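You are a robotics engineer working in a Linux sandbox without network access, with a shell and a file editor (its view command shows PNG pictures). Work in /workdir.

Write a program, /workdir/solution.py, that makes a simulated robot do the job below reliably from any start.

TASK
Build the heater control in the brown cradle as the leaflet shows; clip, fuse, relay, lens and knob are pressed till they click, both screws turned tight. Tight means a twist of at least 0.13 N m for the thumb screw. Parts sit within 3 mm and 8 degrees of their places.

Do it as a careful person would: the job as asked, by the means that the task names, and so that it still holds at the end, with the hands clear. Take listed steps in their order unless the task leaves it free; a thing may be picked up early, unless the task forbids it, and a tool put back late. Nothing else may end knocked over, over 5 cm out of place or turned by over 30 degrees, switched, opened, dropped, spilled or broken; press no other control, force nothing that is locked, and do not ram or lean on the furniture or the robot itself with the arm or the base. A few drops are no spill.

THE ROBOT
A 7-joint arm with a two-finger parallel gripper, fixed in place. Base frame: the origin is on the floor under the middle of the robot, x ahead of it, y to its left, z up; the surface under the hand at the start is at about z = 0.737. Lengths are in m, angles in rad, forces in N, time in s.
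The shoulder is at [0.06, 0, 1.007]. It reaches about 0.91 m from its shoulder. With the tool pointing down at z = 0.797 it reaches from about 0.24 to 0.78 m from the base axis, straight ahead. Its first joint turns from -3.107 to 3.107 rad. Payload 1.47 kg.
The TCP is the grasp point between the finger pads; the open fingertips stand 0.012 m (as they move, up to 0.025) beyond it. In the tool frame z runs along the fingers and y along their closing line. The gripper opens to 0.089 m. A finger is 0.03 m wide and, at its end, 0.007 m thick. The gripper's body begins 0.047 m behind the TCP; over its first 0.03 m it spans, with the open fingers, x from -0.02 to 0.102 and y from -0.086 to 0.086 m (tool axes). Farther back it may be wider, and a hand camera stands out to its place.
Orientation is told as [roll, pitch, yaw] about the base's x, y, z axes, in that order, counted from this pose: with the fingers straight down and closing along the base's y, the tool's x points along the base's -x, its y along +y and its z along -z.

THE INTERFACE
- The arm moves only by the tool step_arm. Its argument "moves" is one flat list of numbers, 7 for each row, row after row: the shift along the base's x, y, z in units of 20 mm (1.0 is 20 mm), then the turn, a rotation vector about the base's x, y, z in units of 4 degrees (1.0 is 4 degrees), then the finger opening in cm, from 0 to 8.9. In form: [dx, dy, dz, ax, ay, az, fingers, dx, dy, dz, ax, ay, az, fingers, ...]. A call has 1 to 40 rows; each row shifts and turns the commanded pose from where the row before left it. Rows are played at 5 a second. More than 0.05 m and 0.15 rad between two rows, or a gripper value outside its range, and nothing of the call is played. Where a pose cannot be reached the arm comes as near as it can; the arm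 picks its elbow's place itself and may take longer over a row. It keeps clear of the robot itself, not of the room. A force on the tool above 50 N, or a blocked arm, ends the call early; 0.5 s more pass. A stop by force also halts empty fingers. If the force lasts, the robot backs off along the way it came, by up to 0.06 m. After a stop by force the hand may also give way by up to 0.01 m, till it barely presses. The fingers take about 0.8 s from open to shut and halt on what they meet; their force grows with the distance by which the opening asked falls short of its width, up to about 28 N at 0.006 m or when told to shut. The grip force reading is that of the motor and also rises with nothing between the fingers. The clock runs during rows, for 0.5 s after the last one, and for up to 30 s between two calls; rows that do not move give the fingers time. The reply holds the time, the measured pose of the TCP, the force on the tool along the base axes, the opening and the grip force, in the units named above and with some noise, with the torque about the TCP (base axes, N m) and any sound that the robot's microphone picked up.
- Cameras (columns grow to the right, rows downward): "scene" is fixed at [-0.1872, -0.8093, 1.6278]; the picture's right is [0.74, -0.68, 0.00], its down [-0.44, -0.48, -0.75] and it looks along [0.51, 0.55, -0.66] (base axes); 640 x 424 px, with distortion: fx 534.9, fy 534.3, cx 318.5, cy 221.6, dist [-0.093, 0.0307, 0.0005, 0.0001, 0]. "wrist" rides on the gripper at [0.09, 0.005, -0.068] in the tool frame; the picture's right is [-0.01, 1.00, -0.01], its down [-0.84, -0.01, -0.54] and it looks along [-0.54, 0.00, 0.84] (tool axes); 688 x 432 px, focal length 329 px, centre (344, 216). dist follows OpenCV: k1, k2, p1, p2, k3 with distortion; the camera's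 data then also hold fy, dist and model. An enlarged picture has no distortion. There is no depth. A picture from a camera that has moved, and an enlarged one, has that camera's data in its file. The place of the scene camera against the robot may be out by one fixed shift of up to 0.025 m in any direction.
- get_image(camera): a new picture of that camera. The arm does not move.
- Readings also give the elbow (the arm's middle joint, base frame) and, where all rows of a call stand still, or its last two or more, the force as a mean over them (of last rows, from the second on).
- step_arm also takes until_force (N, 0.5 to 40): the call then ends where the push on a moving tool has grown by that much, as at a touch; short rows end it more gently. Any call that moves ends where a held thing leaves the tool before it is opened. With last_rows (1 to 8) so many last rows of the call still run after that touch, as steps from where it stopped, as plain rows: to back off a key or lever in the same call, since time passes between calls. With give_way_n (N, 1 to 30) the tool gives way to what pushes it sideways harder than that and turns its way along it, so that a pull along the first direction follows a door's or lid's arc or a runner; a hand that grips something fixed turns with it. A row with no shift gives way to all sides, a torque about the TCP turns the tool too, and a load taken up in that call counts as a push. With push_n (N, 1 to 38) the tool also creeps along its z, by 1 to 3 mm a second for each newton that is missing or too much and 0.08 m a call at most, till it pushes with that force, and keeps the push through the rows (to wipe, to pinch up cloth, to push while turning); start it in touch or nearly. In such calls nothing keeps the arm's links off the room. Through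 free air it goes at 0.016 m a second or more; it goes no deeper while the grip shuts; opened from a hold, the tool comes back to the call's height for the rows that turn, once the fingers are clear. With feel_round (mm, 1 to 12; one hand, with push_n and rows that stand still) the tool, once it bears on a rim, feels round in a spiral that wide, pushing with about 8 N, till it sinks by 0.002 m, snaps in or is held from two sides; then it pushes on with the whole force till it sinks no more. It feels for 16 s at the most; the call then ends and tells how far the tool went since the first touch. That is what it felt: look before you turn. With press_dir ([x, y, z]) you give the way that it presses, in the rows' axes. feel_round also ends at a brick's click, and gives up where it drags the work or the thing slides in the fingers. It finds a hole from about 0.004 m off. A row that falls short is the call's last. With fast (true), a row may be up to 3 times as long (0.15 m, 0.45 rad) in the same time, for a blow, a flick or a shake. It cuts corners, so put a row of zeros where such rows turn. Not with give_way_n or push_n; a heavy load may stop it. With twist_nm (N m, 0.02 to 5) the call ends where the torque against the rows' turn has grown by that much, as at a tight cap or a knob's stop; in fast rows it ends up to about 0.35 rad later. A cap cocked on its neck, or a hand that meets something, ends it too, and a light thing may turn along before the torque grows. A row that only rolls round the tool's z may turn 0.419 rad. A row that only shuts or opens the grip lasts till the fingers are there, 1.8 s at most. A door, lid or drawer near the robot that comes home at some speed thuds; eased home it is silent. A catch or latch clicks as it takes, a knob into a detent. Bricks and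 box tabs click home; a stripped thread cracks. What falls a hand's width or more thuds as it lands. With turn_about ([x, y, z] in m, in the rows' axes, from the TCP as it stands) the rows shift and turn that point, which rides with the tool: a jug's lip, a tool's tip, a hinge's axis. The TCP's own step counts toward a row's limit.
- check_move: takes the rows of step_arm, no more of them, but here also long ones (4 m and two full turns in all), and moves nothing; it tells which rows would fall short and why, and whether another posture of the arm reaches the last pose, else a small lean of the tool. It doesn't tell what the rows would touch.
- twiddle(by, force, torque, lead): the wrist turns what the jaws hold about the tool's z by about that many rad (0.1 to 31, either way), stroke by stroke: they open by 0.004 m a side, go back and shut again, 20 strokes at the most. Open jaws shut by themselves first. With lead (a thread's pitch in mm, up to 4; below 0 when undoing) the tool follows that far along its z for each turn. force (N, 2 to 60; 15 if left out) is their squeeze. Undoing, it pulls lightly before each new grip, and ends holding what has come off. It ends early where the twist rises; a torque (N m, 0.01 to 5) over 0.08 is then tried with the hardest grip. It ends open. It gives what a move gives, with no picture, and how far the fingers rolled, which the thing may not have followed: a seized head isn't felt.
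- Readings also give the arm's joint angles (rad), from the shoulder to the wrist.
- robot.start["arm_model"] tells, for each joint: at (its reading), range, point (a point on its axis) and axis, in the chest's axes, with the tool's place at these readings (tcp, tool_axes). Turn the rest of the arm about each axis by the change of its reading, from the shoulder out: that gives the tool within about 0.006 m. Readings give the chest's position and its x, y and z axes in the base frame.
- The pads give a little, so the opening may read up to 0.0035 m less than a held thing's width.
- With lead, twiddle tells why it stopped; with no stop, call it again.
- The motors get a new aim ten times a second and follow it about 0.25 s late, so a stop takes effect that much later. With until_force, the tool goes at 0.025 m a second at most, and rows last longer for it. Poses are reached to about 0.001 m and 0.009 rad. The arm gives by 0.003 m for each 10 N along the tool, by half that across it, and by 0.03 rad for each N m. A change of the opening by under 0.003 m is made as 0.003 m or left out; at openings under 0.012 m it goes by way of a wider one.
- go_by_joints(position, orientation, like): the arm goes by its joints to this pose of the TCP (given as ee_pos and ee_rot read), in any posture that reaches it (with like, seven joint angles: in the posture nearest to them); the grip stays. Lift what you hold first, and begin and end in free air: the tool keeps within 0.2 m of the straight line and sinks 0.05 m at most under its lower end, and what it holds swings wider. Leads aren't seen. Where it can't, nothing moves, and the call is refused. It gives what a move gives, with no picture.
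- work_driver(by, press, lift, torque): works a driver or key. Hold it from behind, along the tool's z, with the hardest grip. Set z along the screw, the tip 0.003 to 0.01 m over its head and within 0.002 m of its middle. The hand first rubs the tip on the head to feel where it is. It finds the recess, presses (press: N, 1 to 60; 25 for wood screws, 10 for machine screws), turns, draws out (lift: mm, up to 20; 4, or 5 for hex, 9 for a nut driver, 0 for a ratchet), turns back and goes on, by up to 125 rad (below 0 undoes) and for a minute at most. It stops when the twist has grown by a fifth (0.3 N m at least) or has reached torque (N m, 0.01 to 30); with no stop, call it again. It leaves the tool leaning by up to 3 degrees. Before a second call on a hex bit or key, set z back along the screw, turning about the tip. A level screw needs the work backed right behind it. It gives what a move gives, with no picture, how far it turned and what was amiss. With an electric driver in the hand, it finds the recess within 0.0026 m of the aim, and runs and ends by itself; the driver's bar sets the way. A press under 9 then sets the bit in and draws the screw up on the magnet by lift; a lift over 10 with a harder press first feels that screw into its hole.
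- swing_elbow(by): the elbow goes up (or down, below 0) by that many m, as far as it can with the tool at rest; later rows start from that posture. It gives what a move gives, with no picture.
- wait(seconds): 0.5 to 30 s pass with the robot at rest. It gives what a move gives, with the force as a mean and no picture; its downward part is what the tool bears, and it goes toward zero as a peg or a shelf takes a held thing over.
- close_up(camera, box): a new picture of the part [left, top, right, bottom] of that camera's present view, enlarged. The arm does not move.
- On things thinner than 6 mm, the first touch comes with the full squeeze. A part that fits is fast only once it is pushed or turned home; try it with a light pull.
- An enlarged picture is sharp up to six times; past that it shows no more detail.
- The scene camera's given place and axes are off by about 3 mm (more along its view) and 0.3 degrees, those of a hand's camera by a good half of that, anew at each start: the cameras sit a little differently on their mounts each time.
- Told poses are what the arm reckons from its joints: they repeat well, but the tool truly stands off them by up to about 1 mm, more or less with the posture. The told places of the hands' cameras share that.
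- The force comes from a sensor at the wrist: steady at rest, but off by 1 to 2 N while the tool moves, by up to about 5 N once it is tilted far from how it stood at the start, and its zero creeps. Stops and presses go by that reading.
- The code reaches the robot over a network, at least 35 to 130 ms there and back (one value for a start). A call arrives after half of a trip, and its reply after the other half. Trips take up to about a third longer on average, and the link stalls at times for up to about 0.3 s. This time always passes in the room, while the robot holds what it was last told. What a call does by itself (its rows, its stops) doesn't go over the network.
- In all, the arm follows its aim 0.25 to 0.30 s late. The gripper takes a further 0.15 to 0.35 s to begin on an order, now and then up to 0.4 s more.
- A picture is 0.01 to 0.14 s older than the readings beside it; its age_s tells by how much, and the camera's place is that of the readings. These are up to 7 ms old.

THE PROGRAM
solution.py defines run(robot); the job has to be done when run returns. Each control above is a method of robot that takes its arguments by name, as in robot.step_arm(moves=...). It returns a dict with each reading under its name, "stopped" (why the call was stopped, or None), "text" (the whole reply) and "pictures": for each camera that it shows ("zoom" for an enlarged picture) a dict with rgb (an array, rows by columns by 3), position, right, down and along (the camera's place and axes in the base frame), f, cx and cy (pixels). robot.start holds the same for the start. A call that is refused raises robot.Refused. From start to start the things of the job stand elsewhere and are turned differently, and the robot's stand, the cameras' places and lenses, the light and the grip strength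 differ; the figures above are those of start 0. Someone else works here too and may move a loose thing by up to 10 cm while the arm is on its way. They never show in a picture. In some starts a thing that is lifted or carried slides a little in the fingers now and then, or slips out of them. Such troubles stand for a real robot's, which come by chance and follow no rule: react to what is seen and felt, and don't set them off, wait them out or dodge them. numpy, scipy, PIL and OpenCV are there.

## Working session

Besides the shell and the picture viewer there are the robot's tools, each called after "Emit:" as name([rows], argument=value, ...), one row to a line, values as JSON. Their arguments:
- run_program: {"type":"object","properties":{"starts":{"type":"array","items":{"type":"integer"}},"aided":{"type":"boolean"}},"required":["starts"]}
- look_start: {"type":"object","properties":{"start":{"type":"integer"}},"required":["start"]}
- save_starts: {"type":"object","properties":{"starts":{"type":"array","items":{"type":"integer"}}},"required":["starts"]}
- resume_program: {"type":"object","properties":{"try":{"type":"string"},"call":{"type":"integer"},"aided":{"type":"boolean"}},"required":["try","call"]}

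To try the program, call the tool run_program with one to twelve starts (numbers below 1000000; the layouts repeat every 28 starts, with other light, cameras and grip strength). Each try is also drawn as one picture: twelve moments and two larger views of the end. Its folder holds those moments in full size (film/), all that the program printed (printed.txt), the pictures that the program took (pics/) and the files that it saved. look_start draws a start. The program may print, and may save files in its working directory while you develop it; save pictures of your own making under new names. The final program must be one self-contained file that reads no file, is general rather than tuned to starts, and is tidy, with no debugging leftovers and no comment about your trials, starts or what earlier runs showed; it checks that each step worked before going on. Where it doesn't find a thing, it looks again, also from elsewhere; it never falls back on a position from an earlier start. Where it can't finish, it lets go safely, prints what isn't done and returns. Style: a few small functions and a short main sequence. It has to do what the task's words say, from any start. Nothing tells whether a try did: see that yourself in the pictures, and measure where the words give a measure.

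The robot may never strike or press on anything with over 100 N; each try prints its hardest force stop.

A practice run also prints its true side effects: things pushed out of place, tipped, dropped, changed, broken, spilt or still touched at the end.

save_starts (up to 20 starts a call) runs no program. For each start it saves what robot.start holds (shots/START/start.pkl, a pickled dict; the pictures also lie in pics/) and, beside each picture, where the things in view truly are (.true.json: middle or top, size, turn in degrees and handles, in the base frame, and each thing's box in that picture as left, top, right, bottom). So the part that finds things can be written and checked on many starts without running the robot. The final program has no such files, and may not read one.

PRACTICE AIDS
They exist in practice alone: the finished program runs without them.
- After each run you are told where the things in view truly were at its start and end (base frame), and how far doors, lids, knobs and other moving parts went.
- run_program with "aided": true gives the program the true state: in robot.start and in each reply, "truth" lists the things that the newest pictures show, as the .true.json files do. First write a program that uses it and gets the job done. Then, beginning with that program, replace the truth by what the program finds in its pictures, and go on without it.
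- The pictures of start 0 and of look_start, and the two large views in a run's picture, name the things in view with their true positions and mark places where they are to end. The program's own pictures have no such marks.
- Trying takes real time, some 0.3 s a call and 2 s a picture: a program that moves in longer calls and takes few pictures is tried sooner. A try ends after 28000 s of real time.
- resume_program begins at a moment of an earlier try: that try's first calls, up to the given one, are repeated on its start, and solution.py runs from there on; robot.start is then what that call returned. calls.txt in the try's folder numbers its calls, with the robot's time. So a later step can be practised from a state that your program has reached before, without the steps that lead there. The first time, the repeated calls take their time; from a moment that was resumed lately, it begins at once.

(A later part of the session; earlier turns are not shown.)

```bash
cd /workdir && cat dev/src/e_bench.py dev/src/f_setup.py
```

```text
# ---------------------------------------------------------------- the bench and ways over it

CELL = 0.5


@dataclass(eq=False)
class Thing:
    name: str
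    shape: Shape
    pose: np.ndarray
    fixed: bool = False         # a fixture, or a part that has been fitted
    read: bool = False          # its marks have been looked at

    @property
    def kind(self):
        return KINDS[self.name]

    @property
    def middle(self):
        return apply(self.pose, self.shape.middle)

    @property
    def corners(self):
        return apply(self.pose, self.shape.corners)

    def hits(self, eye, rays):
        """The heights at which rays from `eye` meet it."""
        back = inverse(self.pose)
        return eye[2] + rays[:, 2] * self.shape.depths(apply(back, eye), rays @ back[:3, :3].T).min(0)


@functools.lru_cache(maxsize=64)
def relief_patch(thing, pose_key):
    """The first cell that a thing covers, and its height over that and the following cells."""
    low, high = np.floor(thing.corners.min(0) / CELL), np.ceil(thing.corners.max(0) / CELL) + 1
    cells, eye = CELL * grid(np.arange(low[0], high[0]), np.arange(low[1], high[1]), low[2]), thing.middle + 1e6 * Z
    heights = [thing.hits(eye, batch - eye) for batch in np.array_split(cells.reshape(-1, 3), 1 + cells.size // 30000)]
    return np.int32(low[:2]), np.concatenate(heights).reshape(cells.shape[:2])


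class Relief:
    """A map of heights over the bench."""

    def __init__(self, level, things):
        patches = [relief_patch(thing, thing.pose.tobytes()) for thing in things]
        self.first = np.min([first for first, _ in patches], 0) - 1
        self.heights = np.full(np.max([first + patch.shape for first, patch in patches], 0) + 1 - self.first,
                               level, np.float32)
        for first, patch in patches:
            i, j = first - self.first
            window = self.heights[i:i + patch.shape[0], j:j + patch.shape[1]]
            np.maximum(window, patch, out=window)

    def under(self, points):
        cells = np.rint(points[..., :2] / CELL).astype(int) - self.first
        return self.heights.flat[np.ravel_multi_index(cells.T, self.heights.shape, mode="clip").T]

    def lift(self, points, pose):
        """By how much the points at this pose must rise to be clear of everything."""
        placed = apply(pose, points)
        return (self.under(placed) - placed[:, 2]).max()


def block_points(x, y, z, pitch):
    """Points on those faces of a piece of the hand that can face down while the jaws are level."""
    points = grid(*(np.linspace(a, b, int((b - a) / pitch) + 2) for a, b in (x, y, z)))
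    return np.vstack([face.reshape(-1, 3) for face in (points[0], points[-1], points[:, :, -1])])


@functools.lru_cache(maxsize=256)
def hand_points(closed, opened, margin, lens):
    """The room that the hand takes between two openings, with a margin round the fingers."""
    tip, outer, (x, y, z) = max(fingertip(closed), fingertip(opened)) + min(margin, 1.2), opened / 2 + margin, lens
    finger = np.vstack([block_points((-15 - margin, 15 + margin), (closed / 2 - 1.4, outer + 7), (tip - 42, tip), 2),
                        block_points((-8 - margin, 8 + margin), (outer + 7, outer + 14), (tip - 42, tip - 11), 3),
                        block_points((-18 - margin, 18 + margin), (closed / 2, outer + 34), (-50, tip - 41), 5),
                        block_points((-30, 30), (0, max(outer + 48, 60)), (-75, -40), 8),
                        block_points((-44, 44), (0, 60), (-150, -70), 12),
                        block_points((-54, 54), (0, 60), (-300, -140), 14),
                        block_points((-60, x), (0, 24), (-125, -79), 10)])
    return np.vstack([finger, finger * (1, -1, 1), block_points((x - 24, x + 40), (y - 30, y + 30), (z - 45, z + 18), 8)])


class Bench:
    """What is known of the things on the bench; its frame is the cradle's."""
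    AREA = (-497, 497), (-207, 430)

    def __init__(self, arm, frame, scale):
        self.arm, self.frame, self.scale, self.level = arm, frame, scale, frame[2, 3]
        self.shapes = {name: Shape(kind.solids, scale) for name, kind in KINDS.items()}
        self.things = [Thing("cradle", Shape(CRADLE, scale), frame, fixed=True)]
        self.held, self.grip, self.in_hand = None, None, np.eye(4)
        self.last_seen = {}

    def named(self, name):
        return [thing for thing in self.things if thing.name == name]

    def loose(self, name=None):
        return [thing for thing in self.things if not thing.fixed and name in (None, thing.name)]

    def forget(self, thing):
        self.things.remove(thing)
        self.last_seen[thing.name] = np.array([*thing.middle[:2], self.level])

    def seat_pose(self, seat):
        return self.frame @ shift(*(self.scale * (seat.place + 6 * Z))) @ turn(seat.yaw * Z)

    def rack_poses(self, name):
        return [rack.pose @ shift(*(self.scale * np.array(place)))
                for rack in self.named("rack") for place in RACK_PLACES.get(name, ())]

    def relief(self, *without):
        return Relief(self.level, [thing for thing in self.things if thing not in (self.held, *without)])

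    def screened(self, view, thing):
        """The view, with those other things as screens that may hide some of this one."""
        view, sight = copy.copy(view), unit(thing.middle - view.eye)
        view.screens = view.screens + [
            (other.shape, other.pose) for other in self.things if other is not thing
            and length(np.cross(apply(other.pose, other.shape.edges[:, :3]) - view.eye, sight)).min()
            < thing.shape.radius + min(other.shape.radius / 3, 30)]
        return view

    def hand(self, closed, opened, margin):
        return hand_points(round(closed, 1), round(opened, 1), margin, tuple(self.arm.lens.eye))

    def load(self):
        """The room that the hand needs on its way, with what it holds."""
        points = self.hand(0, max(self.arm.width, self.arm.opening), 6)
        return np.vstack([points, apply(self.in_hand, self.held.shape.hull(5))]) if self.held else points


def arched(bench, relief, stops):
    """Rows through the stops that go straight up first, over everything, and straight down at last."""
    load = bench.load()
    path = [stops[0], *(pose for a, b in zip(stops, stops[1:]) for pose in bench.arm.sweep(a, b))]
    needs = [max(relief.lift(load, pose) + 12 for pose in between(a, b, 8)) for a, b in zip(path[:1] + path, path)]
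    heights = [pose[2, 3] + max(0, *needs[i:i + 2]) for i, pose in enumerate(path)]
    heights = np.minimum(np.maximum.accumulate(heights), np.maximum.accumulate(heights[::-1])[::-1])
    path = [shift(z=height - pose[2, 3]) @ pose for pose, height in zip(path, heights)]
    path = [stops[0], path[0], *path, path[-1], stops[-1]]
    return [pose for a, b in zip(path, path[1:]) for pose in between(a, b, 45)]


def travel(bench, goal):
    """Takes the hand to a pose, by a detour toward the robot if the straight way is barred."""
    arm, relief = bench.arm, bench.relief()

    def drawn_in(pose, radius):
        outward = (pose[:3, 3] - arm.shoulder) * (1, 1, 0)
        place = pose[:3, 3] - unit(outward) * max(0, length(outward) - radius)
        return shift(*place) @ hand_turn(facing_and_lean(pose)[0])

    ways = []
    for radius in (1000, 660, 560, 460):
        rows = arched(bench, relief, [arm.aim, drawn_in(arm.aim, radius), drawn_in(goal, radius), goal]
                      if radius < 1000 else [arm.aim, goal])
        ways.append((sum(not arm.reaches(pose, 6) for pose in rows), len(ways), rows))
        if ways[-1][0] == 0:
            break
    stopped = arm.follow(min(ways)[2])
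    if stopped:
        raise Trouble(f"the arm stopped on its way ({stopped})")


def effort(arm, goal):
    """About how many rows it takes to get to a pose."""
    return length((goal - arm.aim)[:3, 3]) / 30 + abs(arm.wrist_turn(goal) - arm.wrist_turn(arm.aim)) / 7


def vantage(bench, point, distance, slant, facings=range(0, 360, 20)):
    """The handiest pose from which the camera sees a point from about that distance and slant, or None."""
    arm, relief, load = bench.arm, bench.relief(), bench.load()
    options = [(arm.viewpoint(point, facing, lean, slant + more, distance), abs(more) / 3 + abs(lean + slant + more - 28) / 3)
               for facing in facings for more in (0, 14, -14) for lean in (28 - slant - more, 14 - slant - more)]
    for pose, _ in sorted(options, key=lambda option: option[1] + effort(arm, option[0]) / 3):
        eye = apply(pose, arm.lens.eye)
        if arm.reaches(pose, -5) and relief.lift(load, pose) < -12 \
                and bench.named("leaflet")[0].hits(eye, (point - eye)[None])[0] < point[2]:
            return pose
    return None


# ---------------------------------------------------------------- getting to know the bench

BENCH_HEIGHT = 740.0


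def brown_boards(view):
    """Rough poses, scaled to size, of the reddish patches that could be the cradle."""
    tone = view.blurred(1.0)
    for redness in (0.1, 0.2, 0.0, 0.3):
        mask = cv2.morphologyEx(np.uint8(tone[..., 0] - tone[..., 1] > redness), cv2.MORPH_OPEN, disc(3))
        for outline in cv2.findContours(mask, cv2.RETR_EXTERNAL, cv2.CHAIN_APPROX_SIMPLE)[0]:
            middle, sides, angle = cv2.minAreaRect(np.float32(view.on_level(outline[:, 0], BENCH_HEIGHT + 12)[:, :2]))
            if 190 < max(sides) < 300 and 65 < min(sides) < 130:
                for yaw in (0, 180) if sides[0] > sides[1] else (90, 270):
                    yield shift(*middle, BENCH_HEIGHT) @ turn((angle + yaw) * Z) @ scaled(max(sides) / 233)


def cradle_in(view):
    """The cradle's pose, scaled to its size, if the picture shows it with its white dot."""
    shape = Shape(CRADLE)
    dot_and_rim = shape.solids[1].corners.mean(0) + [[0 * Y, 20 * Y]]
    for rough in brown_boards(view):
        def arrange(values):
            return [rough @ shift(*values[:2]) @ turn(values[2] * Z) @ scaled(1 + values[3] / 100)]

        pose, = arrange(fit([view], [shape], arrange, (10, 10, 5, 5), (10, 8, 6, 4, 3, 2)))
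        white, brown = sample(view.tone[..., 2], view.project(apply(pose, dot_and_rim)))[0]
        if agreement([view], shape, pose) > 0.55 and white > brown + 0.4:
            return pose
    return None


def find_cradle(arm):
    """Looks down from high up, farther and farther to either side, till the cradle shows."""
    arm.opening = 20.0
    arm.rise(max(0, BENCH_HEIGHT + 370 - arm.aim[2, 3]), 30)
    twist = 110 * np.sign(arm.wrist_turn(arm.aim))
    for distance, azimuth in itertools.product((500, 380), (0, 20, 40, 60, -20, -40, 90, -70)):
        place = arm.shoulder + distance * apply(turn(azimuth * Z), X)
        goal = shift(*place[:2], BENCH_HEIGHT + 370) @ hand_turn(azimuth + 180 - twist, 22)
        arm.follow([*arm.sweep(arm.aim, goal), goal])
        pose = cradle_in(arm.view())
        if pose is not None:
            yield pose


def calibrate(arm, rough):
    """Measures the cradle, the kit's scale and the camera's true place on the hand; None if they don't fit."""
    views = []
    for end, twists in ((-70, (60, 180, 300)), (70, (300, 180, 60))):
        point = apply(rough, (end, 0, 12))
        for twist in twists:
            goal = shift(*(point + 120 * Z)) @ hand_turn(heading(point - arm.shoulder) + twist)
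            above = shift(z=arm.aim[2, 3] - goal[2, 3]) @ goal
            arm.follow([*arm.sweep(arm.aim, above), *between(above, goal), goal])
            views.append(arm.view(point, 60))
    shapes, hands = [Shape(CRADLE)] * len(views), []
    for opening in (12, 40, 70):
        arm.set_fingers(opening)
        views.append(arm.view(apply(arm.pose, 12 * Z), 24 + opening / 5))
        views[-1].screens = []
        shapes.append(finger_shape(arm.width))
        hands.append(arm.pose)

    def cradle(values):
        return nudged(rough, values, shift(*rough[:3, 3])) @ scaled(1 + values[6] / 100)

    def correction(values):
        return shift(*values[7:10]) @ turn(values[10:])

    def arrange(values):
        return [view.pose @ inverse(view.pose @ correction(values)) @ pose
                for view, pose in zip(views, [cradle(values)] * 6 + hands)]

    values = fit(views, shapes, arrange, (10, 10, 10, 0.1, 0.1, 5, 4, 2, 2, 3, 0.1, 0.1, 0.1),
                 (10, 8, 6, 4, 3, 2, 1.5, 1, 0.6, 0.4, 0.3))
    quality = [agreement([view], shape, pose) for view, shape, pose in zip(views, shapes, arrange(values))]
    log('cal', values, np.array(quality))  #DEV
    if np.median(quality[:6]) < 0.55:
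        return None
    arm.correction = correction(values)
    arm.lens.pose = arm.lens.pose @ arm.correction
    pose = cradle(values)
    return Bench(arm, shift(*pose[:3, 3]) @ turn(heading(pose[:3, 0]) * Z), length(pose[:3, 0]))


def leaflet_in(bench, view):
    """The leaflet, placed by the edge on which it stands."""
    cells = grid(range(-450, 450, 2), range(60, 500, 2), 0)[:, :, 0]
    tone = sample(view.tone[..., 0], view.project(apply(bench.frame, cells)))
    bright = np.uint8(tone > (np.median(tone[:, :40]) + np.percentile(tone, 92)) / 2)
    card = cv2.morphologyEx(cv2.morphologyEx(bright, cv2.MORPH_CLOSE, disc(3)), cv2.MORPH_OPEN, disc(2))
    outline = max(cv2.findContours(card, cv2.RETR_EXTERNAL, cv2.CHAIN_APPROX_NONE)[0], key=cv2.contourArea)
    points = cells[outline[:, 0, 1], outline[:, 0, 0]]

    def front(yaw, depth):
        turned = apply(turn(-yaw * Z), points)
        return turned[turned[:, 1] < np.percentile(turned[:, 1], 6) + depth]

    yaw = max(np.arange(-45, 45, 0.5), key=lambda yaw: len(front(yaw, 2.5)))
    edge = front(yaw, 8)
    left, right = edge[:, 0].min(), edge[:, 0].max()
    pose = bench.frame @ turn(yaw * Z) @ shift((left + right) / 2, np.median(edge[:, 1]))
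    return Thing("leaflet", Shape(LEAFLET, (right - left) / 400), pose, fixed=True)


def find_leaflet(bench):
    """Adds the leaflet to the bench, so that the hand keeps clear of it."""
    arm = bench.arm
    arm.opening = 20.0
    arm.rise(bench.level + 370 - arm.aim[2, 3], 40)
    for twist in (50, -50, 0):
        goal = shift(*apply(bench.frame, (0, 0, 370))) @ hand_turn(heading(-bench.frame[:3, 1]) + twist, 42)
        arm.follow([*arm.sweep(arm.aim, goal), goal])
        leaflet = leaflet_in(bench, arm.view())
        if 330 < 2 * leaflet.shape.high[0] < 540:
            bench.things.append(leaflet)
            return
    raise Trouble("the leaflet is not to be seen")


def meet_bench(arm):
    for rough in find_cradle(arm):
        bench = calibrate(arm, rough)
        if bench:
            find_leaflet(bench)
            return bench
        arm.rise(240, 30)
    raise Trouble("the cradle is not to be seen")
```

```bash
cd /workdir && cat dev/src/g_search.py dev/src/h_grip.py
```

```text
# ---------------------------------------------------------------- finding the loose parts

def ground_heights(bench, view, without=()):
    """For each pixel, how high over the bench a loose part would lie there; -1 where that is not to be seen."""
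    area = apply(inverse(view.pose) @ bench.frame, grid(*(np.linspace(*span, 15) for span in bench.AREA), 0))
    heights = filled([view.pixels(area[area[..., 2] > 40])], view.size) - np.float32(1)
    for thing in sorted(set(bench.things) - set(without), key=lambda thing: thing.middle[2]):
        mask = view.silhouette(thing.shape, thing.pose)
        if mask.any():
            fringe = 6 if thing.name == "leaflet" else 1
            heights[cv2.dilate(mask, disc(1.5 + fringe * min(view.zoom(thing.middle), 8))) > 0] = -1
            if thing.fixed and thing.name in ("cradle", "rack", "chassis", "cover"):
                hits = thing.hits(view.eye, view.rays(np.argwhere(mask)[:, ::-1]))
                heights[mask > 0] = np.round(np.maximum(hits - bench.level, -1), 1)
    for shape, pose in view.screens:
        heights[cv2.dilate(view.silhouette(shape, pose), disc(4)) > 0] = -1
    return heights


def unlikeness(tone, ground):
    """How much a tone differs from the ground's; shade and sheen count for little."""
    gap, shade = tone - ground, 1 - 20 * np.exp(-ground)
    light = dot(gap, shade) / dot(shade, shade)
    return np.max([length(gap - light[..., None] * shade) / 0.09, light / 0.45, -light / 0.9], 0)


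def contrast(view, heights):
    """How much each pixel stands out from the ground round it; over 1 it shows something else."""
    tone, result = view.blurred(1.0), np.full(heights.shape, np.nan, np.float32)
    coarse = tone[2::4, 2::4]
    levels, counts = np.unique(heights[heights >= 0], return_counts=True)
    for level in levels[counts > 300]:
        region = cv2.erode(np.uint8(heights == level), disc(2 if level else 0)) > 0
        if region[2::4, 2::4].sum() > 10:
            ground = typical = np.median(tone[region], 0)
            for sigma in (16, 8, 8):
                weight = np.float32(region[2::4, 2::4] & (unlikeness(coarse, ground) < 0.8))
                ground = typical + cv2.GaussianBlur((coarse - typical) * weight[..., None], (0, 0), sigma) \
                    / (cv2.GaussianBlur(weight, (0, 0), sigma)[..., None] + 1e-3)
            result[region] = unlikeness(tone[region], cv2.resize(ground, tuple(view.size))[region])
    return result


@dataclass
class Patch:
    """Pixels that show something unknown."""
    mask: np.ndarray
    plain: np.ndarray   # the pixels of the same picture that show bare ground
    places: list        # where it would lie on each of the levels round it
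    area: float
    radius: float


def patches(bench, view):
    """The unknown things that a picture shows, largest first; small ones only if they show whole."""
    heights = ground_heights(bench, view)
    standing_out = contrast(view, heights)
    mask = cv2.morphologyEx(np.uint8(standing_out > 1), cv2.MORPH_OPEN, disc(1))
    gap = disc(2 + 2 * view.focal / (view.eye[2] - bench.level))
    count, labels = cv2.connectedComponents(cv2.morphologyEx(mask, cv2.MORPH_CLOSE, gap) & ~(standing_out < 0.6))
    border = cv2.dilate(np.pad(view.silhouette(*view.screens[0])[1:-1, 1:-1], 1, constant_values=1), disc(6))
    found = []
    for label in range(1, count):
        inside = labels == label
        pixels = np.argwhere(inside)[:, ::-1]
        zoom = view.zoom(view.on_level(pixels.mean(0), bench.level))
        area, radius = len(pixels) / zoom ** 2, length(pixels - pixels.mean(0)).max() / zoom
        if area > (7000 if border[inside].any() else 18) and zoom > 0.6:
            around = heights[(cv2.dilate(np.uint8(inside), gap) > 0) & (standing_out >= 0)]
            levels, shares = np.unique(around, return_counts=True)
            places = [view.on_level(pixels.mean(0), bench.level + levels[i]) for i in np.argsort(-shares)[:3]]
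            found.append(Patch(inside, standing_out < 0.8, places, area, radius))
    return sorted(found, key=lambda patch: -patch.area)


def outline_matches(bench, view, patch):
    """For each kind of part, way of lying and turn: how well its silhouette covers the patch, and where."""
    zoom, middle, half, play = view.zoom(patch.places[0]), view.project(patch.places[0]), 40, 18
    ratio = 24 / (zoom * max(patch.radius, 12))
    evidence = cv2.GaussianBlur(np.float32(np.where(patch.mask, 1, -1 * patch.plain)), (0, 0), 0.4 / ratio)
    window = sample(evidence, middle + grid(*[range(-half - play, half + play)] * 2)[..., ::-1] / ratio) - 0.1
    for place, (name, shape) in itertools.product(patch.places, bench.shapes.items()):
        for up in KINDS[name].ups if 0.25 * patch.radius < shape.radius < 1.5 * patch.radius + 14 else ():
            rest = shape.lying(tipped(up, Z))
            foot = [*view.on_level(middle, place[2] + apply(rest, shape.middle)[2])[:2], place[2]]
            for yaw in range(0, 360 // (KINDS[name].alike if abs(up[2]) == 1 else 1), 4 if shape.radius > 50 else 15):
                pose = shift(*foot) @ turn(yaw * Z) @ rest
                local = inverse(view.pose) @ pose
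                stencil = filled([(view.pixels(apply(local, solid.corners)) - middle) * ratio + half
                                  for solid in shape.solids], (2 * half, 2 * half))
                _, cover, _, at = cv2.minMaxLoc(cv2.matchTemplate(window, np.float32(stencil), cv2.TM_CCORR))
                way = view.on_level(middle + (np.array(at) - play) / ratio, place[2]) - place
                yield cover / (stencil.sum() + patch.area * (zoom * ratio) ** 2), Thing(name, shape, shift(*way) @ pose)


def colour_match(view, thing, ground):
    """How much of a thing shows in the colours that it should have, from 0 to 1."""
    pixels = np.argwhere(view.silhouette(thing.shape, thing.pose))[:, ::-1]
    pixels, back = pixels[::1 + len(pixels) // 200], inverse(thing.pose)
    rays = view.rays(pixels)
    depths = thing.shape.depths(apply(back, view.eye), rays @ back[:3, :3].T)
    seen = np.isfinite(depths.min(0)) & view.sees(view.eye + rays * np.minimum(depths.min(0), 1e4)[:, None])
    solids = depths.argmin(0)[seen]
    if not len(solids):
        return 0.0
    red, green, blue = view.blurred(1.0)[pixels[seen, 1], pixels[seen, 0]].T
    shown = np.column_stack([red - green, green - blue, (red + green + blue) / 3 - ground])
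    limits = np.array([COLOURS[solid.colour] for solid in thing.shape.solids])[solids]
    excess = np.maximum(limits[:, 0] - shown, shown - limits[:, 1]).max(1)
    return np.average(np.clip(1 - excess / 0.15, 0, 1), weights=np.bincount(solids)[solids] ** -0.4)


def guesses(bench, view, patch, ground):
    """The likeliest parts and poses for a patch, no two of them nearly the same."""
    chosen = [Thing(name, bench.shapes[name], pose) for name in RACK_PLACES for pose in bench.rack_poses(name)]
    chosen = [thing for thing in chosen if (view.silhouette(thing.shape, thing.pose) & patch.mask).any()]
    matches, relief, tried = sorted(outline_matches(bench, view, patch), key=lambda match: -match[0]), bench.relief(), {}
    for cover, thing in matches:
        turns = tried.setdefault((thing.name, *thing.pose[2].round(2)), [])
        if cover > 0.5 * matches[0][0] and len(turns) < 4 and all(np.sum(old * thing.pose[:3, :3]) < 2.8 for old in turns):
            turns.append(thing.pose[:3, :3])
            if abs(relief.lift(thing.shape.hull(-3), thing.pose) + 1) < 4 and colour_match(view, thing, ground) > 0.4:
                chosen.append(thing)
    return chosen


def explained(view, thing, energy):
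    """The share of the edges' energy that lies on a thing's contour."""
    _, pixels, normals, _ = view.contour(thing.shape, thing.pose)
    zoom, near = view.zoom(thing.middle), np.zeros(energy.shape, np.uint8)
    along = normals @ [[0, 1], [-1, 0]] * 1.4 * zoom
    cv2.polylines(near, np.int32(4 * np.stack([pixels - along, pixels + along], 1)), False, 1, round(2 + zoom / 2), shift=2)
    return energy[near > 0].sum() / (energy.sum() + 1e-9)


def identify(bench, view, patch):
    """The part that a patch shows, or None."""
    ground = np.median(view.tone[patch.plain][::7].mean(1))
    energy = np.square(np.gradient(view.blurred(1.0), axis=(0, 1))).sum((0, 3)) ** 2
    energy, rated = energy / (energy + 0.05 ** 4) * cv2.dilate(np.uint8(patch.mask), disc(2)), [(0.48, None)]
    for thing in guesses(bench, view, patch, ground):
        clear, rough = bench.screened(view, thing), 1.2 + thing.shape.radius / 30
        thing.pose = refine([clear], thing.shape, thing.pose, (3, 3, 0.3, 0.2, 0.2, 10), (rough, 0.7 * rough, 1, 0.6))
        outline = view.silhouette(thing.shape, thing.pose) > 0
        overlap = (outline & patch.mask).sum() / np.maximum(patch.mask, outline * (0.3 + 0.7 * patch.plain)).sum()
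        edges = agreement([clear], thing.shape, thing.pose)
        usual = thing.pose[2, :3] @ thing.kind.ups[0] > 0.9
        if edges > 0.35 and overlap > 0.2:
            score = (edges + overlap + explained(clear, thing, energy)) / 3 * colour_match(clear, thing, ground)
            rated.append((score + 0.03 * usual, thing))
            thing.note = np.array([score, edges, overlap, colour_match(clear, thing, ground)])  #DEV
    log('identify', view.number, round(patch.area), *[f'{t.name} {t.pose[2, :3].round()} {t.pose[2, 3] - bench.level:.0f} {t.note}' for _, t in sorted(rated, key=lambda r: -r[0])[:2] if t])  #DEV
    return max(rated, key=lambda entry: entry[0])[1]


def enter(bench, thing):
    """Lists a newly seen thing; if that makes one too many of its kind, the nearest has moved here."""
    others = bench.named(thing.name)
    thing.fixed = thing.name == "rack"
    if thing.fixed:
        thing.pose = shift(*thing.pose[:2, 3], bench.level) @ turn(heading(thing.pose[:3, 0]) * Z)
    if len(others) >= max(1, sum(seat.name == thing.name for seat in STEPS)):
        if not bench.loose(thing.name):
            return
        bench.forget(min(bench.loose(thing.name), key=lambda other: length(other.middle - thing.middle)))
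    bench.things.append(thing)


def inspect(bench):
    """Brings the list of things up to date with what the camera sees from here."""
    wide, tried = bench.arm.view(), []
    plain = contrast(wide, ground_heights(bench, wide, bench.loose())) < 0.8
    for thing in bench.loose():
        outline = wide.silhouette(thing.shape, thing.pose) > 0
        if wide.sees(thing.corners).all() and plain[outline].mean() > (0.75 if thing.shape.radius < 50 else 0.2):
            log('gone', thing.name, wide.number)  #DEV
            bench.forget(thing)
    for _ in range(30):
        fresh = [patch for patch in patches(bench, wide) if all(length(patch.places[0] - old) > 3 for old in tried)]
        if not fresh or len(bench.things) == len(STEPS) + 3:
            return
        tried.append(fresh[0].places[0])
        view = bench.arm.view(tried[-1], fresh[0].radius + 25)
        for patch in patches(bench, view):
            thing = identify(bench, view, patch)
            if thing:
                enter(bench, thing)


def survey(bench, found, first=()):
    """Looks over the bench, again and from other places if need be, till found() holds."""
    round_trip = [(-340, 230), (-340, -40), (0, -20), (340, -40), (340, 230)]
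    closer = [(x, y) for y in (150, -120) for x in np.sign(y) * np.linspace(400, -400, 5)] + [(-330, 330), (330, 330)]
    places = [(point, 230, 0) for point in first]
    places += [(apply(bench.frame, (*place, 0)), distance, slant)
               for distance, slant, tour in ((340, 0, round_trip), (260, 0, closer), (260, 30, closer)) for place in tour]
    for place in places:
        pose = None if found() else vantage(bench, *place)
        if pose is not None:
            bench.arm.opening = 20.0
            travel(bench, pose)
            inspect(bench)


def examine(bench, thing):
    """Looks at a loose part from near by; returns the picture if the part is still there."""
    arm = bench.arm
    pose = vantage(bench, thing.middle, 170 + thing.shape.radius, 14)
    if pose is None:
        raise Trouble(f"the {thing.name} is out of sight")
    travel(bench, pose)
    view = arm.view(thing.middle, thing.shape.radius + 22)
    bench.forget(thing)
    for patch in patches(bench, view):
        seen = identify(bench, view, patch)
        if seen and seen.name == thing.name and length(seen.middle - thing.middle) < 3 and thing not in bench.things:
            thing.read &= agreement([view], thing.shape, refine([view], thing.shape, thing.pose)) > 0.5
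            thing.pose = refine([view], thing.shape, thing.pose) if thing.read else seen.pose
            bench.things.append(thing)
        elif seen:
            enter(bench, seen)
    if thing not in bench.things:
        raise Trouble(f"the {thing.name} is not where it was")
    return view


def busyness(view, thing, normal):
    """How much the middle of one face of a box varies in the picture; 0 if that face does not show."""
    half = (thing.shape.high - thing.shape.low) / 2
    spans = [[way * reach] if way else np.arange(1.8 - reach, reach - 1.8, 0.3) for way, reach in zip(normal, half)]
    points = apply(thing.pose, thing.shape.middle + grid(*spans).squeeze())
    if unit(view.eye - points[0, 0]) @ thing.pose[:3, :3] @ normal < 0.15:
        return 0.0
    tone = sample(view.blurred(1.0), view.project(points))
    return length(tone - cv2.GaussianBlur(tone, (0, 0), 6)).mean()


def read_marks(bench, thing):
    """Tells the faces of a plain box apart by their marks; False if the camera cannot get round it."""
    diagonal = heading(max(thing.pose[:3, :3].T, key=lambda axis: length(axis[:2]))) + 45
    poses = [vantage(bench, thing.middle, 170, 36, diagonal + quarter + np.array([0, -12, 12]))
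             for quarter in (0, 90, 180, 270)]
    pairs = [(a, b) for a, b in zip(poses, poses[2:] + poses[:2]) if a is not None and b is not None]
    if not pairs:
        return False
    views = []
    for pose in min(pairs, key=lambda pair: effort(bench.arm, pair[0])):
        travel(bench, pose)
        views.append(bench.screened(bench.arm.view(thing.middle, thing.shape.radius + 4), thing))
    thing.pose = refine(views, thing.shape, thing.pose)
    if min(agreement([view], thing.shape, thing.pose) for view in views) < 0.4:
        raise Trouble(f"the {thing.name} has moved")
    size, middle = thing.shape.high - thing.shape.low, shift(*thing.shape.middle)
    turns = [turn(vector).round() for vector in Rotation.create_group("O").as_rotvec(degrees=True)]
    log('marks', thing.name, views[0].number, *[f'{n}: {100 * max(busyness(view, thing, n) for view in views):.1f}' for n in (X, -X, Y, -Y, Z, -Z)])  #DEV
    best = max((other for other in turns if np.allclose(np.abs(apply(other, size)), size)),
               key=lambda other: sum(max(busyness(view, thing, apply(other, mark)) for view in views)
                                     for mark in thing.kind.marks))
    thing.pose, thing.read = thing.pose @ middle @ best @ inverse(middle), True
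    return True


# ---------------------------------------------------------------- choosing how to take a part

MARGINS = {3.0: 0.0, 1.5: 0.1, 0.5: 0.25}       # room round the fingers, and the cost of having no more
LEANS = 0, 10, -10, -15, 20, -20, -25, 30, -30, 40, 50, 60


@dataclass
class Station:
    """A pose of a part at which the hand takes it or lets it go."""
    cost: float
    pose: np.ndarray
    lift: float         # how much higher than wished the hand must be there
    opening: float
    twist: float


@dataclass
class Grip:
    merit: float
    in_hand: np.ndarray
    width: float
    start: Station
    goal: Station


def alike_poses(kind, pose):
    return [pose @ turn(yaw * Z) for yaw in range(0, 360, 360 // kind.alike)]


def levelled(kind, pose):
    """The nearest pose in which a part of this kind rests on level ground."""
    up = pose[2, :3]
    if kind.jaws:
        rests = X, Y, Z, -X, -Y, -Z
    else:
        rests = apply(turn(heading(up) * Z), [Z, *kind.ups])
    return pose @ tipped(max(rests, key=up.dot), up)


def upright(thing):
    return thing.pose[2, 2] > 0.9


def jaw_face(bench, thing, way):
    """The width that jaws closing along `way` meet, and points 1 mm apart on the face that they bear on."""
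    kind, shape = thing.kind, thing.shape
    width, depth, bottom, top = bench.scale * np.array(kind.hold)
    middle, size = (bottom + top) / 2 * Z, np.array([width, depth, top - bottom])
    if way[2] or kind.jaws and np.abs(np.dot(kind.jaws, way)).max() < 0.9:
        middle, size = shape.middle, shape.high - shape.low
    across = X if way[2] else np.cross(way, Z)
    axes = np.array([across, np.cross(way, across)])
    sides = length(axes * size) * (bool(kind.jaws or way[2]), 1)
    return length(way * size), middle + grid(*(spaced(-side / 2, side / 2, 1) for side in sides)).reshape(-1, 2) @ axes


def wished_hold(pose, way, width, face, lean, offset):
    """The part's pose in the hand when the fingers reach as far down its face as is useful."""
    placed, facing = apply(pose, face), heading(pose[:3, :3] @ way) - 90
    corner = 15 * abs(np.sin(np.radians(lean)))
    height = max(placed[:, 2].min() - 3 * (np.ptp(placed[:, 2]) < 3) + corner, placed[:, 2].max() - 13)
    tool = shift(*placed.mean(0)[:2], height) @ turn(facing * Z) @ shift(offset) @ hand_turn(0, lean)
    return shift(z=fingertip(width)) @ inverse(tool) @ pose


def roomiest(bench, relief, poses, in_hand, width, twist, steepest=76):
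    """The best of a part's poses for the hand that holds it, or None if it can be at none of them."""
    stations = []
    for pose in poses:
        tool = pose @ inverse(in_hand)
        lean = facing_and_lean(tool)[1]
        if abs(tool[2, 1]) > 0.05 or not max(-34, -steepest) < lean < steepest or not bench.arm.reaches(tool):
            continue
        _, bend, new_twist = bench.arm.posture(tool)
        for margin, cost in MARGINS.items():
            opening = width + 2 * margin + 2.2
            lift = max(0, relief.lift(bench.hand(width, opening, margin), tool))
            cost += lift / 10 + abs(new_twist - twist) / 2000 + max(0, 50 - bend) / 300 + max(0, lean - 60) / 50
            stations.append(Station(cost, pose, lift, opening, new_twist))
            if not lift:
                break
    return min(stations, key=lambda station: station.cost, default=None)


def tried_grip(bench, relief, starts, goals, in_hand, width, face, steepest):
    """The grip that is nearest to the wished one and leaves the hand clear at both ends, or None."""
    start = roomiest(bench, relief, starts, in_hand, width, bench.arm.wrist_turn(bench.arm.aim))
    if start is None or start.lift > 14:
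        return None
    in_hand = in_hand @ shift(*(-start.lift * start.pose[2, :3]))
    goal = roomiest(bench, relief, goals, in_hand, width, start.twist, steepest)
    if goal is None:
        return None
    in_hand = in_hand @ shift(*(-goal.lift * goal.pose[2, :3]))
    if relief.lift(bench.hand(width, start.opening, 0.5), start.pose @ inverse(in_hand)) > 0.01:
        return None
    ridge = np.linalg.matrix_rank(face - face[0], 0.1) == 1
    x, _, z = apply(in_hand, face).T
    borne = (np.abs(x) < 15 - 2 * ridge) & (z < fingertip(width) - 2 * ridge)
    bearing = min(1, borne.sum() / min(0.8 * len(face), 10 if ridge else 140))
    costs = start.cost + goal.cost - (start.lift + goal.lift) / 10
    return Grip(bearing - costs, in_hand, width, start, goal) if bearing > 0.22 else None


def plan_grip(bench, thing, goals, steepest=76, pose=None):
    """The best grip by which a part can be taken from where it lies to one of the goals, or None."""
    kind, relief, best = thing.kind, bench.relief(thing), None
    pose = levelled(kind, thing.pose if pose is None else pose)
    if pose[2, 2] > 0.9:
        starts = alike_poses(kind, pose)
        ways = [apply(turn(yaw * Z), Y) for yaw in range(0, 360 // kind.alike, 90 if kind.jaws else 20)]
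    else:
        starts, ways = [pose], [way for way in (X, Y, Z, -X, -Y, -Z) if abs(way @ pose[2, :3]) < 0.1]
    options = sorted((abs(lean) / 100 + abs(offset) / 70 + 0.3 * abs(way[2]), lean, offset, i)
                     for lean in LEANS for offset in range(-12, 13, 3) for i, way in enumerate(ways))
    faces = [jaw_face(bench, thing, way) for way in ways]
    for cost, lean, offset, i in options:
        if best and 1 - cost < best.merit + 0.02:
            break
        if faces[i][0] < 75:
            in_hand = wished_hold(pose, ways[i], *faces[i], lean, offset)
            grip = tried_grip(bench, relief, starts, goals, in_hand, *faces[i], steepest)
            if grip and (best is None or grip.merit - cost > best.merit):
                grip.merit, best = grip.merit - cost, grip
    return best


def free_places(bench, thing, up):
    """For each of a few clear and handy spots on the bench, the poses in which a part could be left there."""
    spots = apply(bench.frame, grid(*(np.arange(low + 60, high - 60, 20) for low, high in bench.AREA), 0).reshape(-1, 3))
    spots = spots[np.abs(length((spots - bench.arm.shoulder)[:, :2]) - 500) < 130]
    others = np.vstack([apply(other.pose, other.shape.edges[::4, :3]) for other in bench.things if other is not thing])
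    room = KDTree(others[:, :2]).query(spots[:, :2])[0]
    merit = np.minimum(room, thing.shape.radius + 60) - length(spots - thing.middle) / 10
    rest, relief, outline = thing.shape.lying(tipped(up, Z)), bench.relief(thing), thing.shape.hull(10)
    for _ in range(8):
        spot = spots[merit.argmax()]
        merit[length(spots - spot) < 50] = -np.inf
        poses = [shift(*spot) @ turn(yaw * Z) @ rest for yaw in range(0, 360, 30)]
        yield [pose for pose in poses if relief.lift(outline, pose) < 1]


def rack_corners(bench, thing, up):
    """Poses of a part on the corners of the rack, where the fingers can reach down past it."""
    rack, rest, poses = bench.named("rack")[0], thing.shape.lying(tipped(up, Z)), []
    for sides, yaw in itertools.product(grid((-1, 1), (-1, 1)).reshape(4, 2), range(0, 360, 15)):
        turned = turn(yaw * Z) @ rest
        inset = (apply(turned, thing.shape.corners)[:, :2] * sides).max(0) + 2
        poses.append(rack.pose @ shift(*sides * (rack.shape.high[:2] - inset), 17 * bench.scale) @ turned)
    return poses


def grip_to_stand(bench, thing, pose):
    """A grip that stands a lying part up, in the rack if it cannot stand alone; one on its head is laid down."""
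    up = Z if thing.pose[2, 2] > -0.9 else min(thing.kind.ups, key=lambda up: abs(up[2]))
    if up[2] == 1 and thing.name in ("screw", "plunger"):
        goals = [goal for hole in bench.rack_poses(thing.name) for goal in alike_poses(thing.kind, hole)]
    else:
        goals = sum(itertools.islice(free_places(bench, thing, up), 2), rack_corners(bench, thing, up) * int(up[2]))
    relief, outline = bench.relief(thing), thing.shape.hull(-1)
    return plan_grip(bench, thing, [goal for goal in goals if relief.lift(outline, goal) < 1], pose=pose)


def grip_for_another(bench, thing, next_grip):
    """A grip that moves a part, lying as it does, to a pose from which next_grip(pose) finds a way on."""
    for poses in free_places(bench, thing, levelled(thing.kind, thing.pose)[2, :3]):
        while grip := plan_grip(bench, thing, poses):
            if next_grip(grip.goal.pose):
                return grip
            poses = [pose for pose in poses if np.sum(pose[:3, :3] * grip.goal.pose[:3, :3]) < 2.5]
    return None
```

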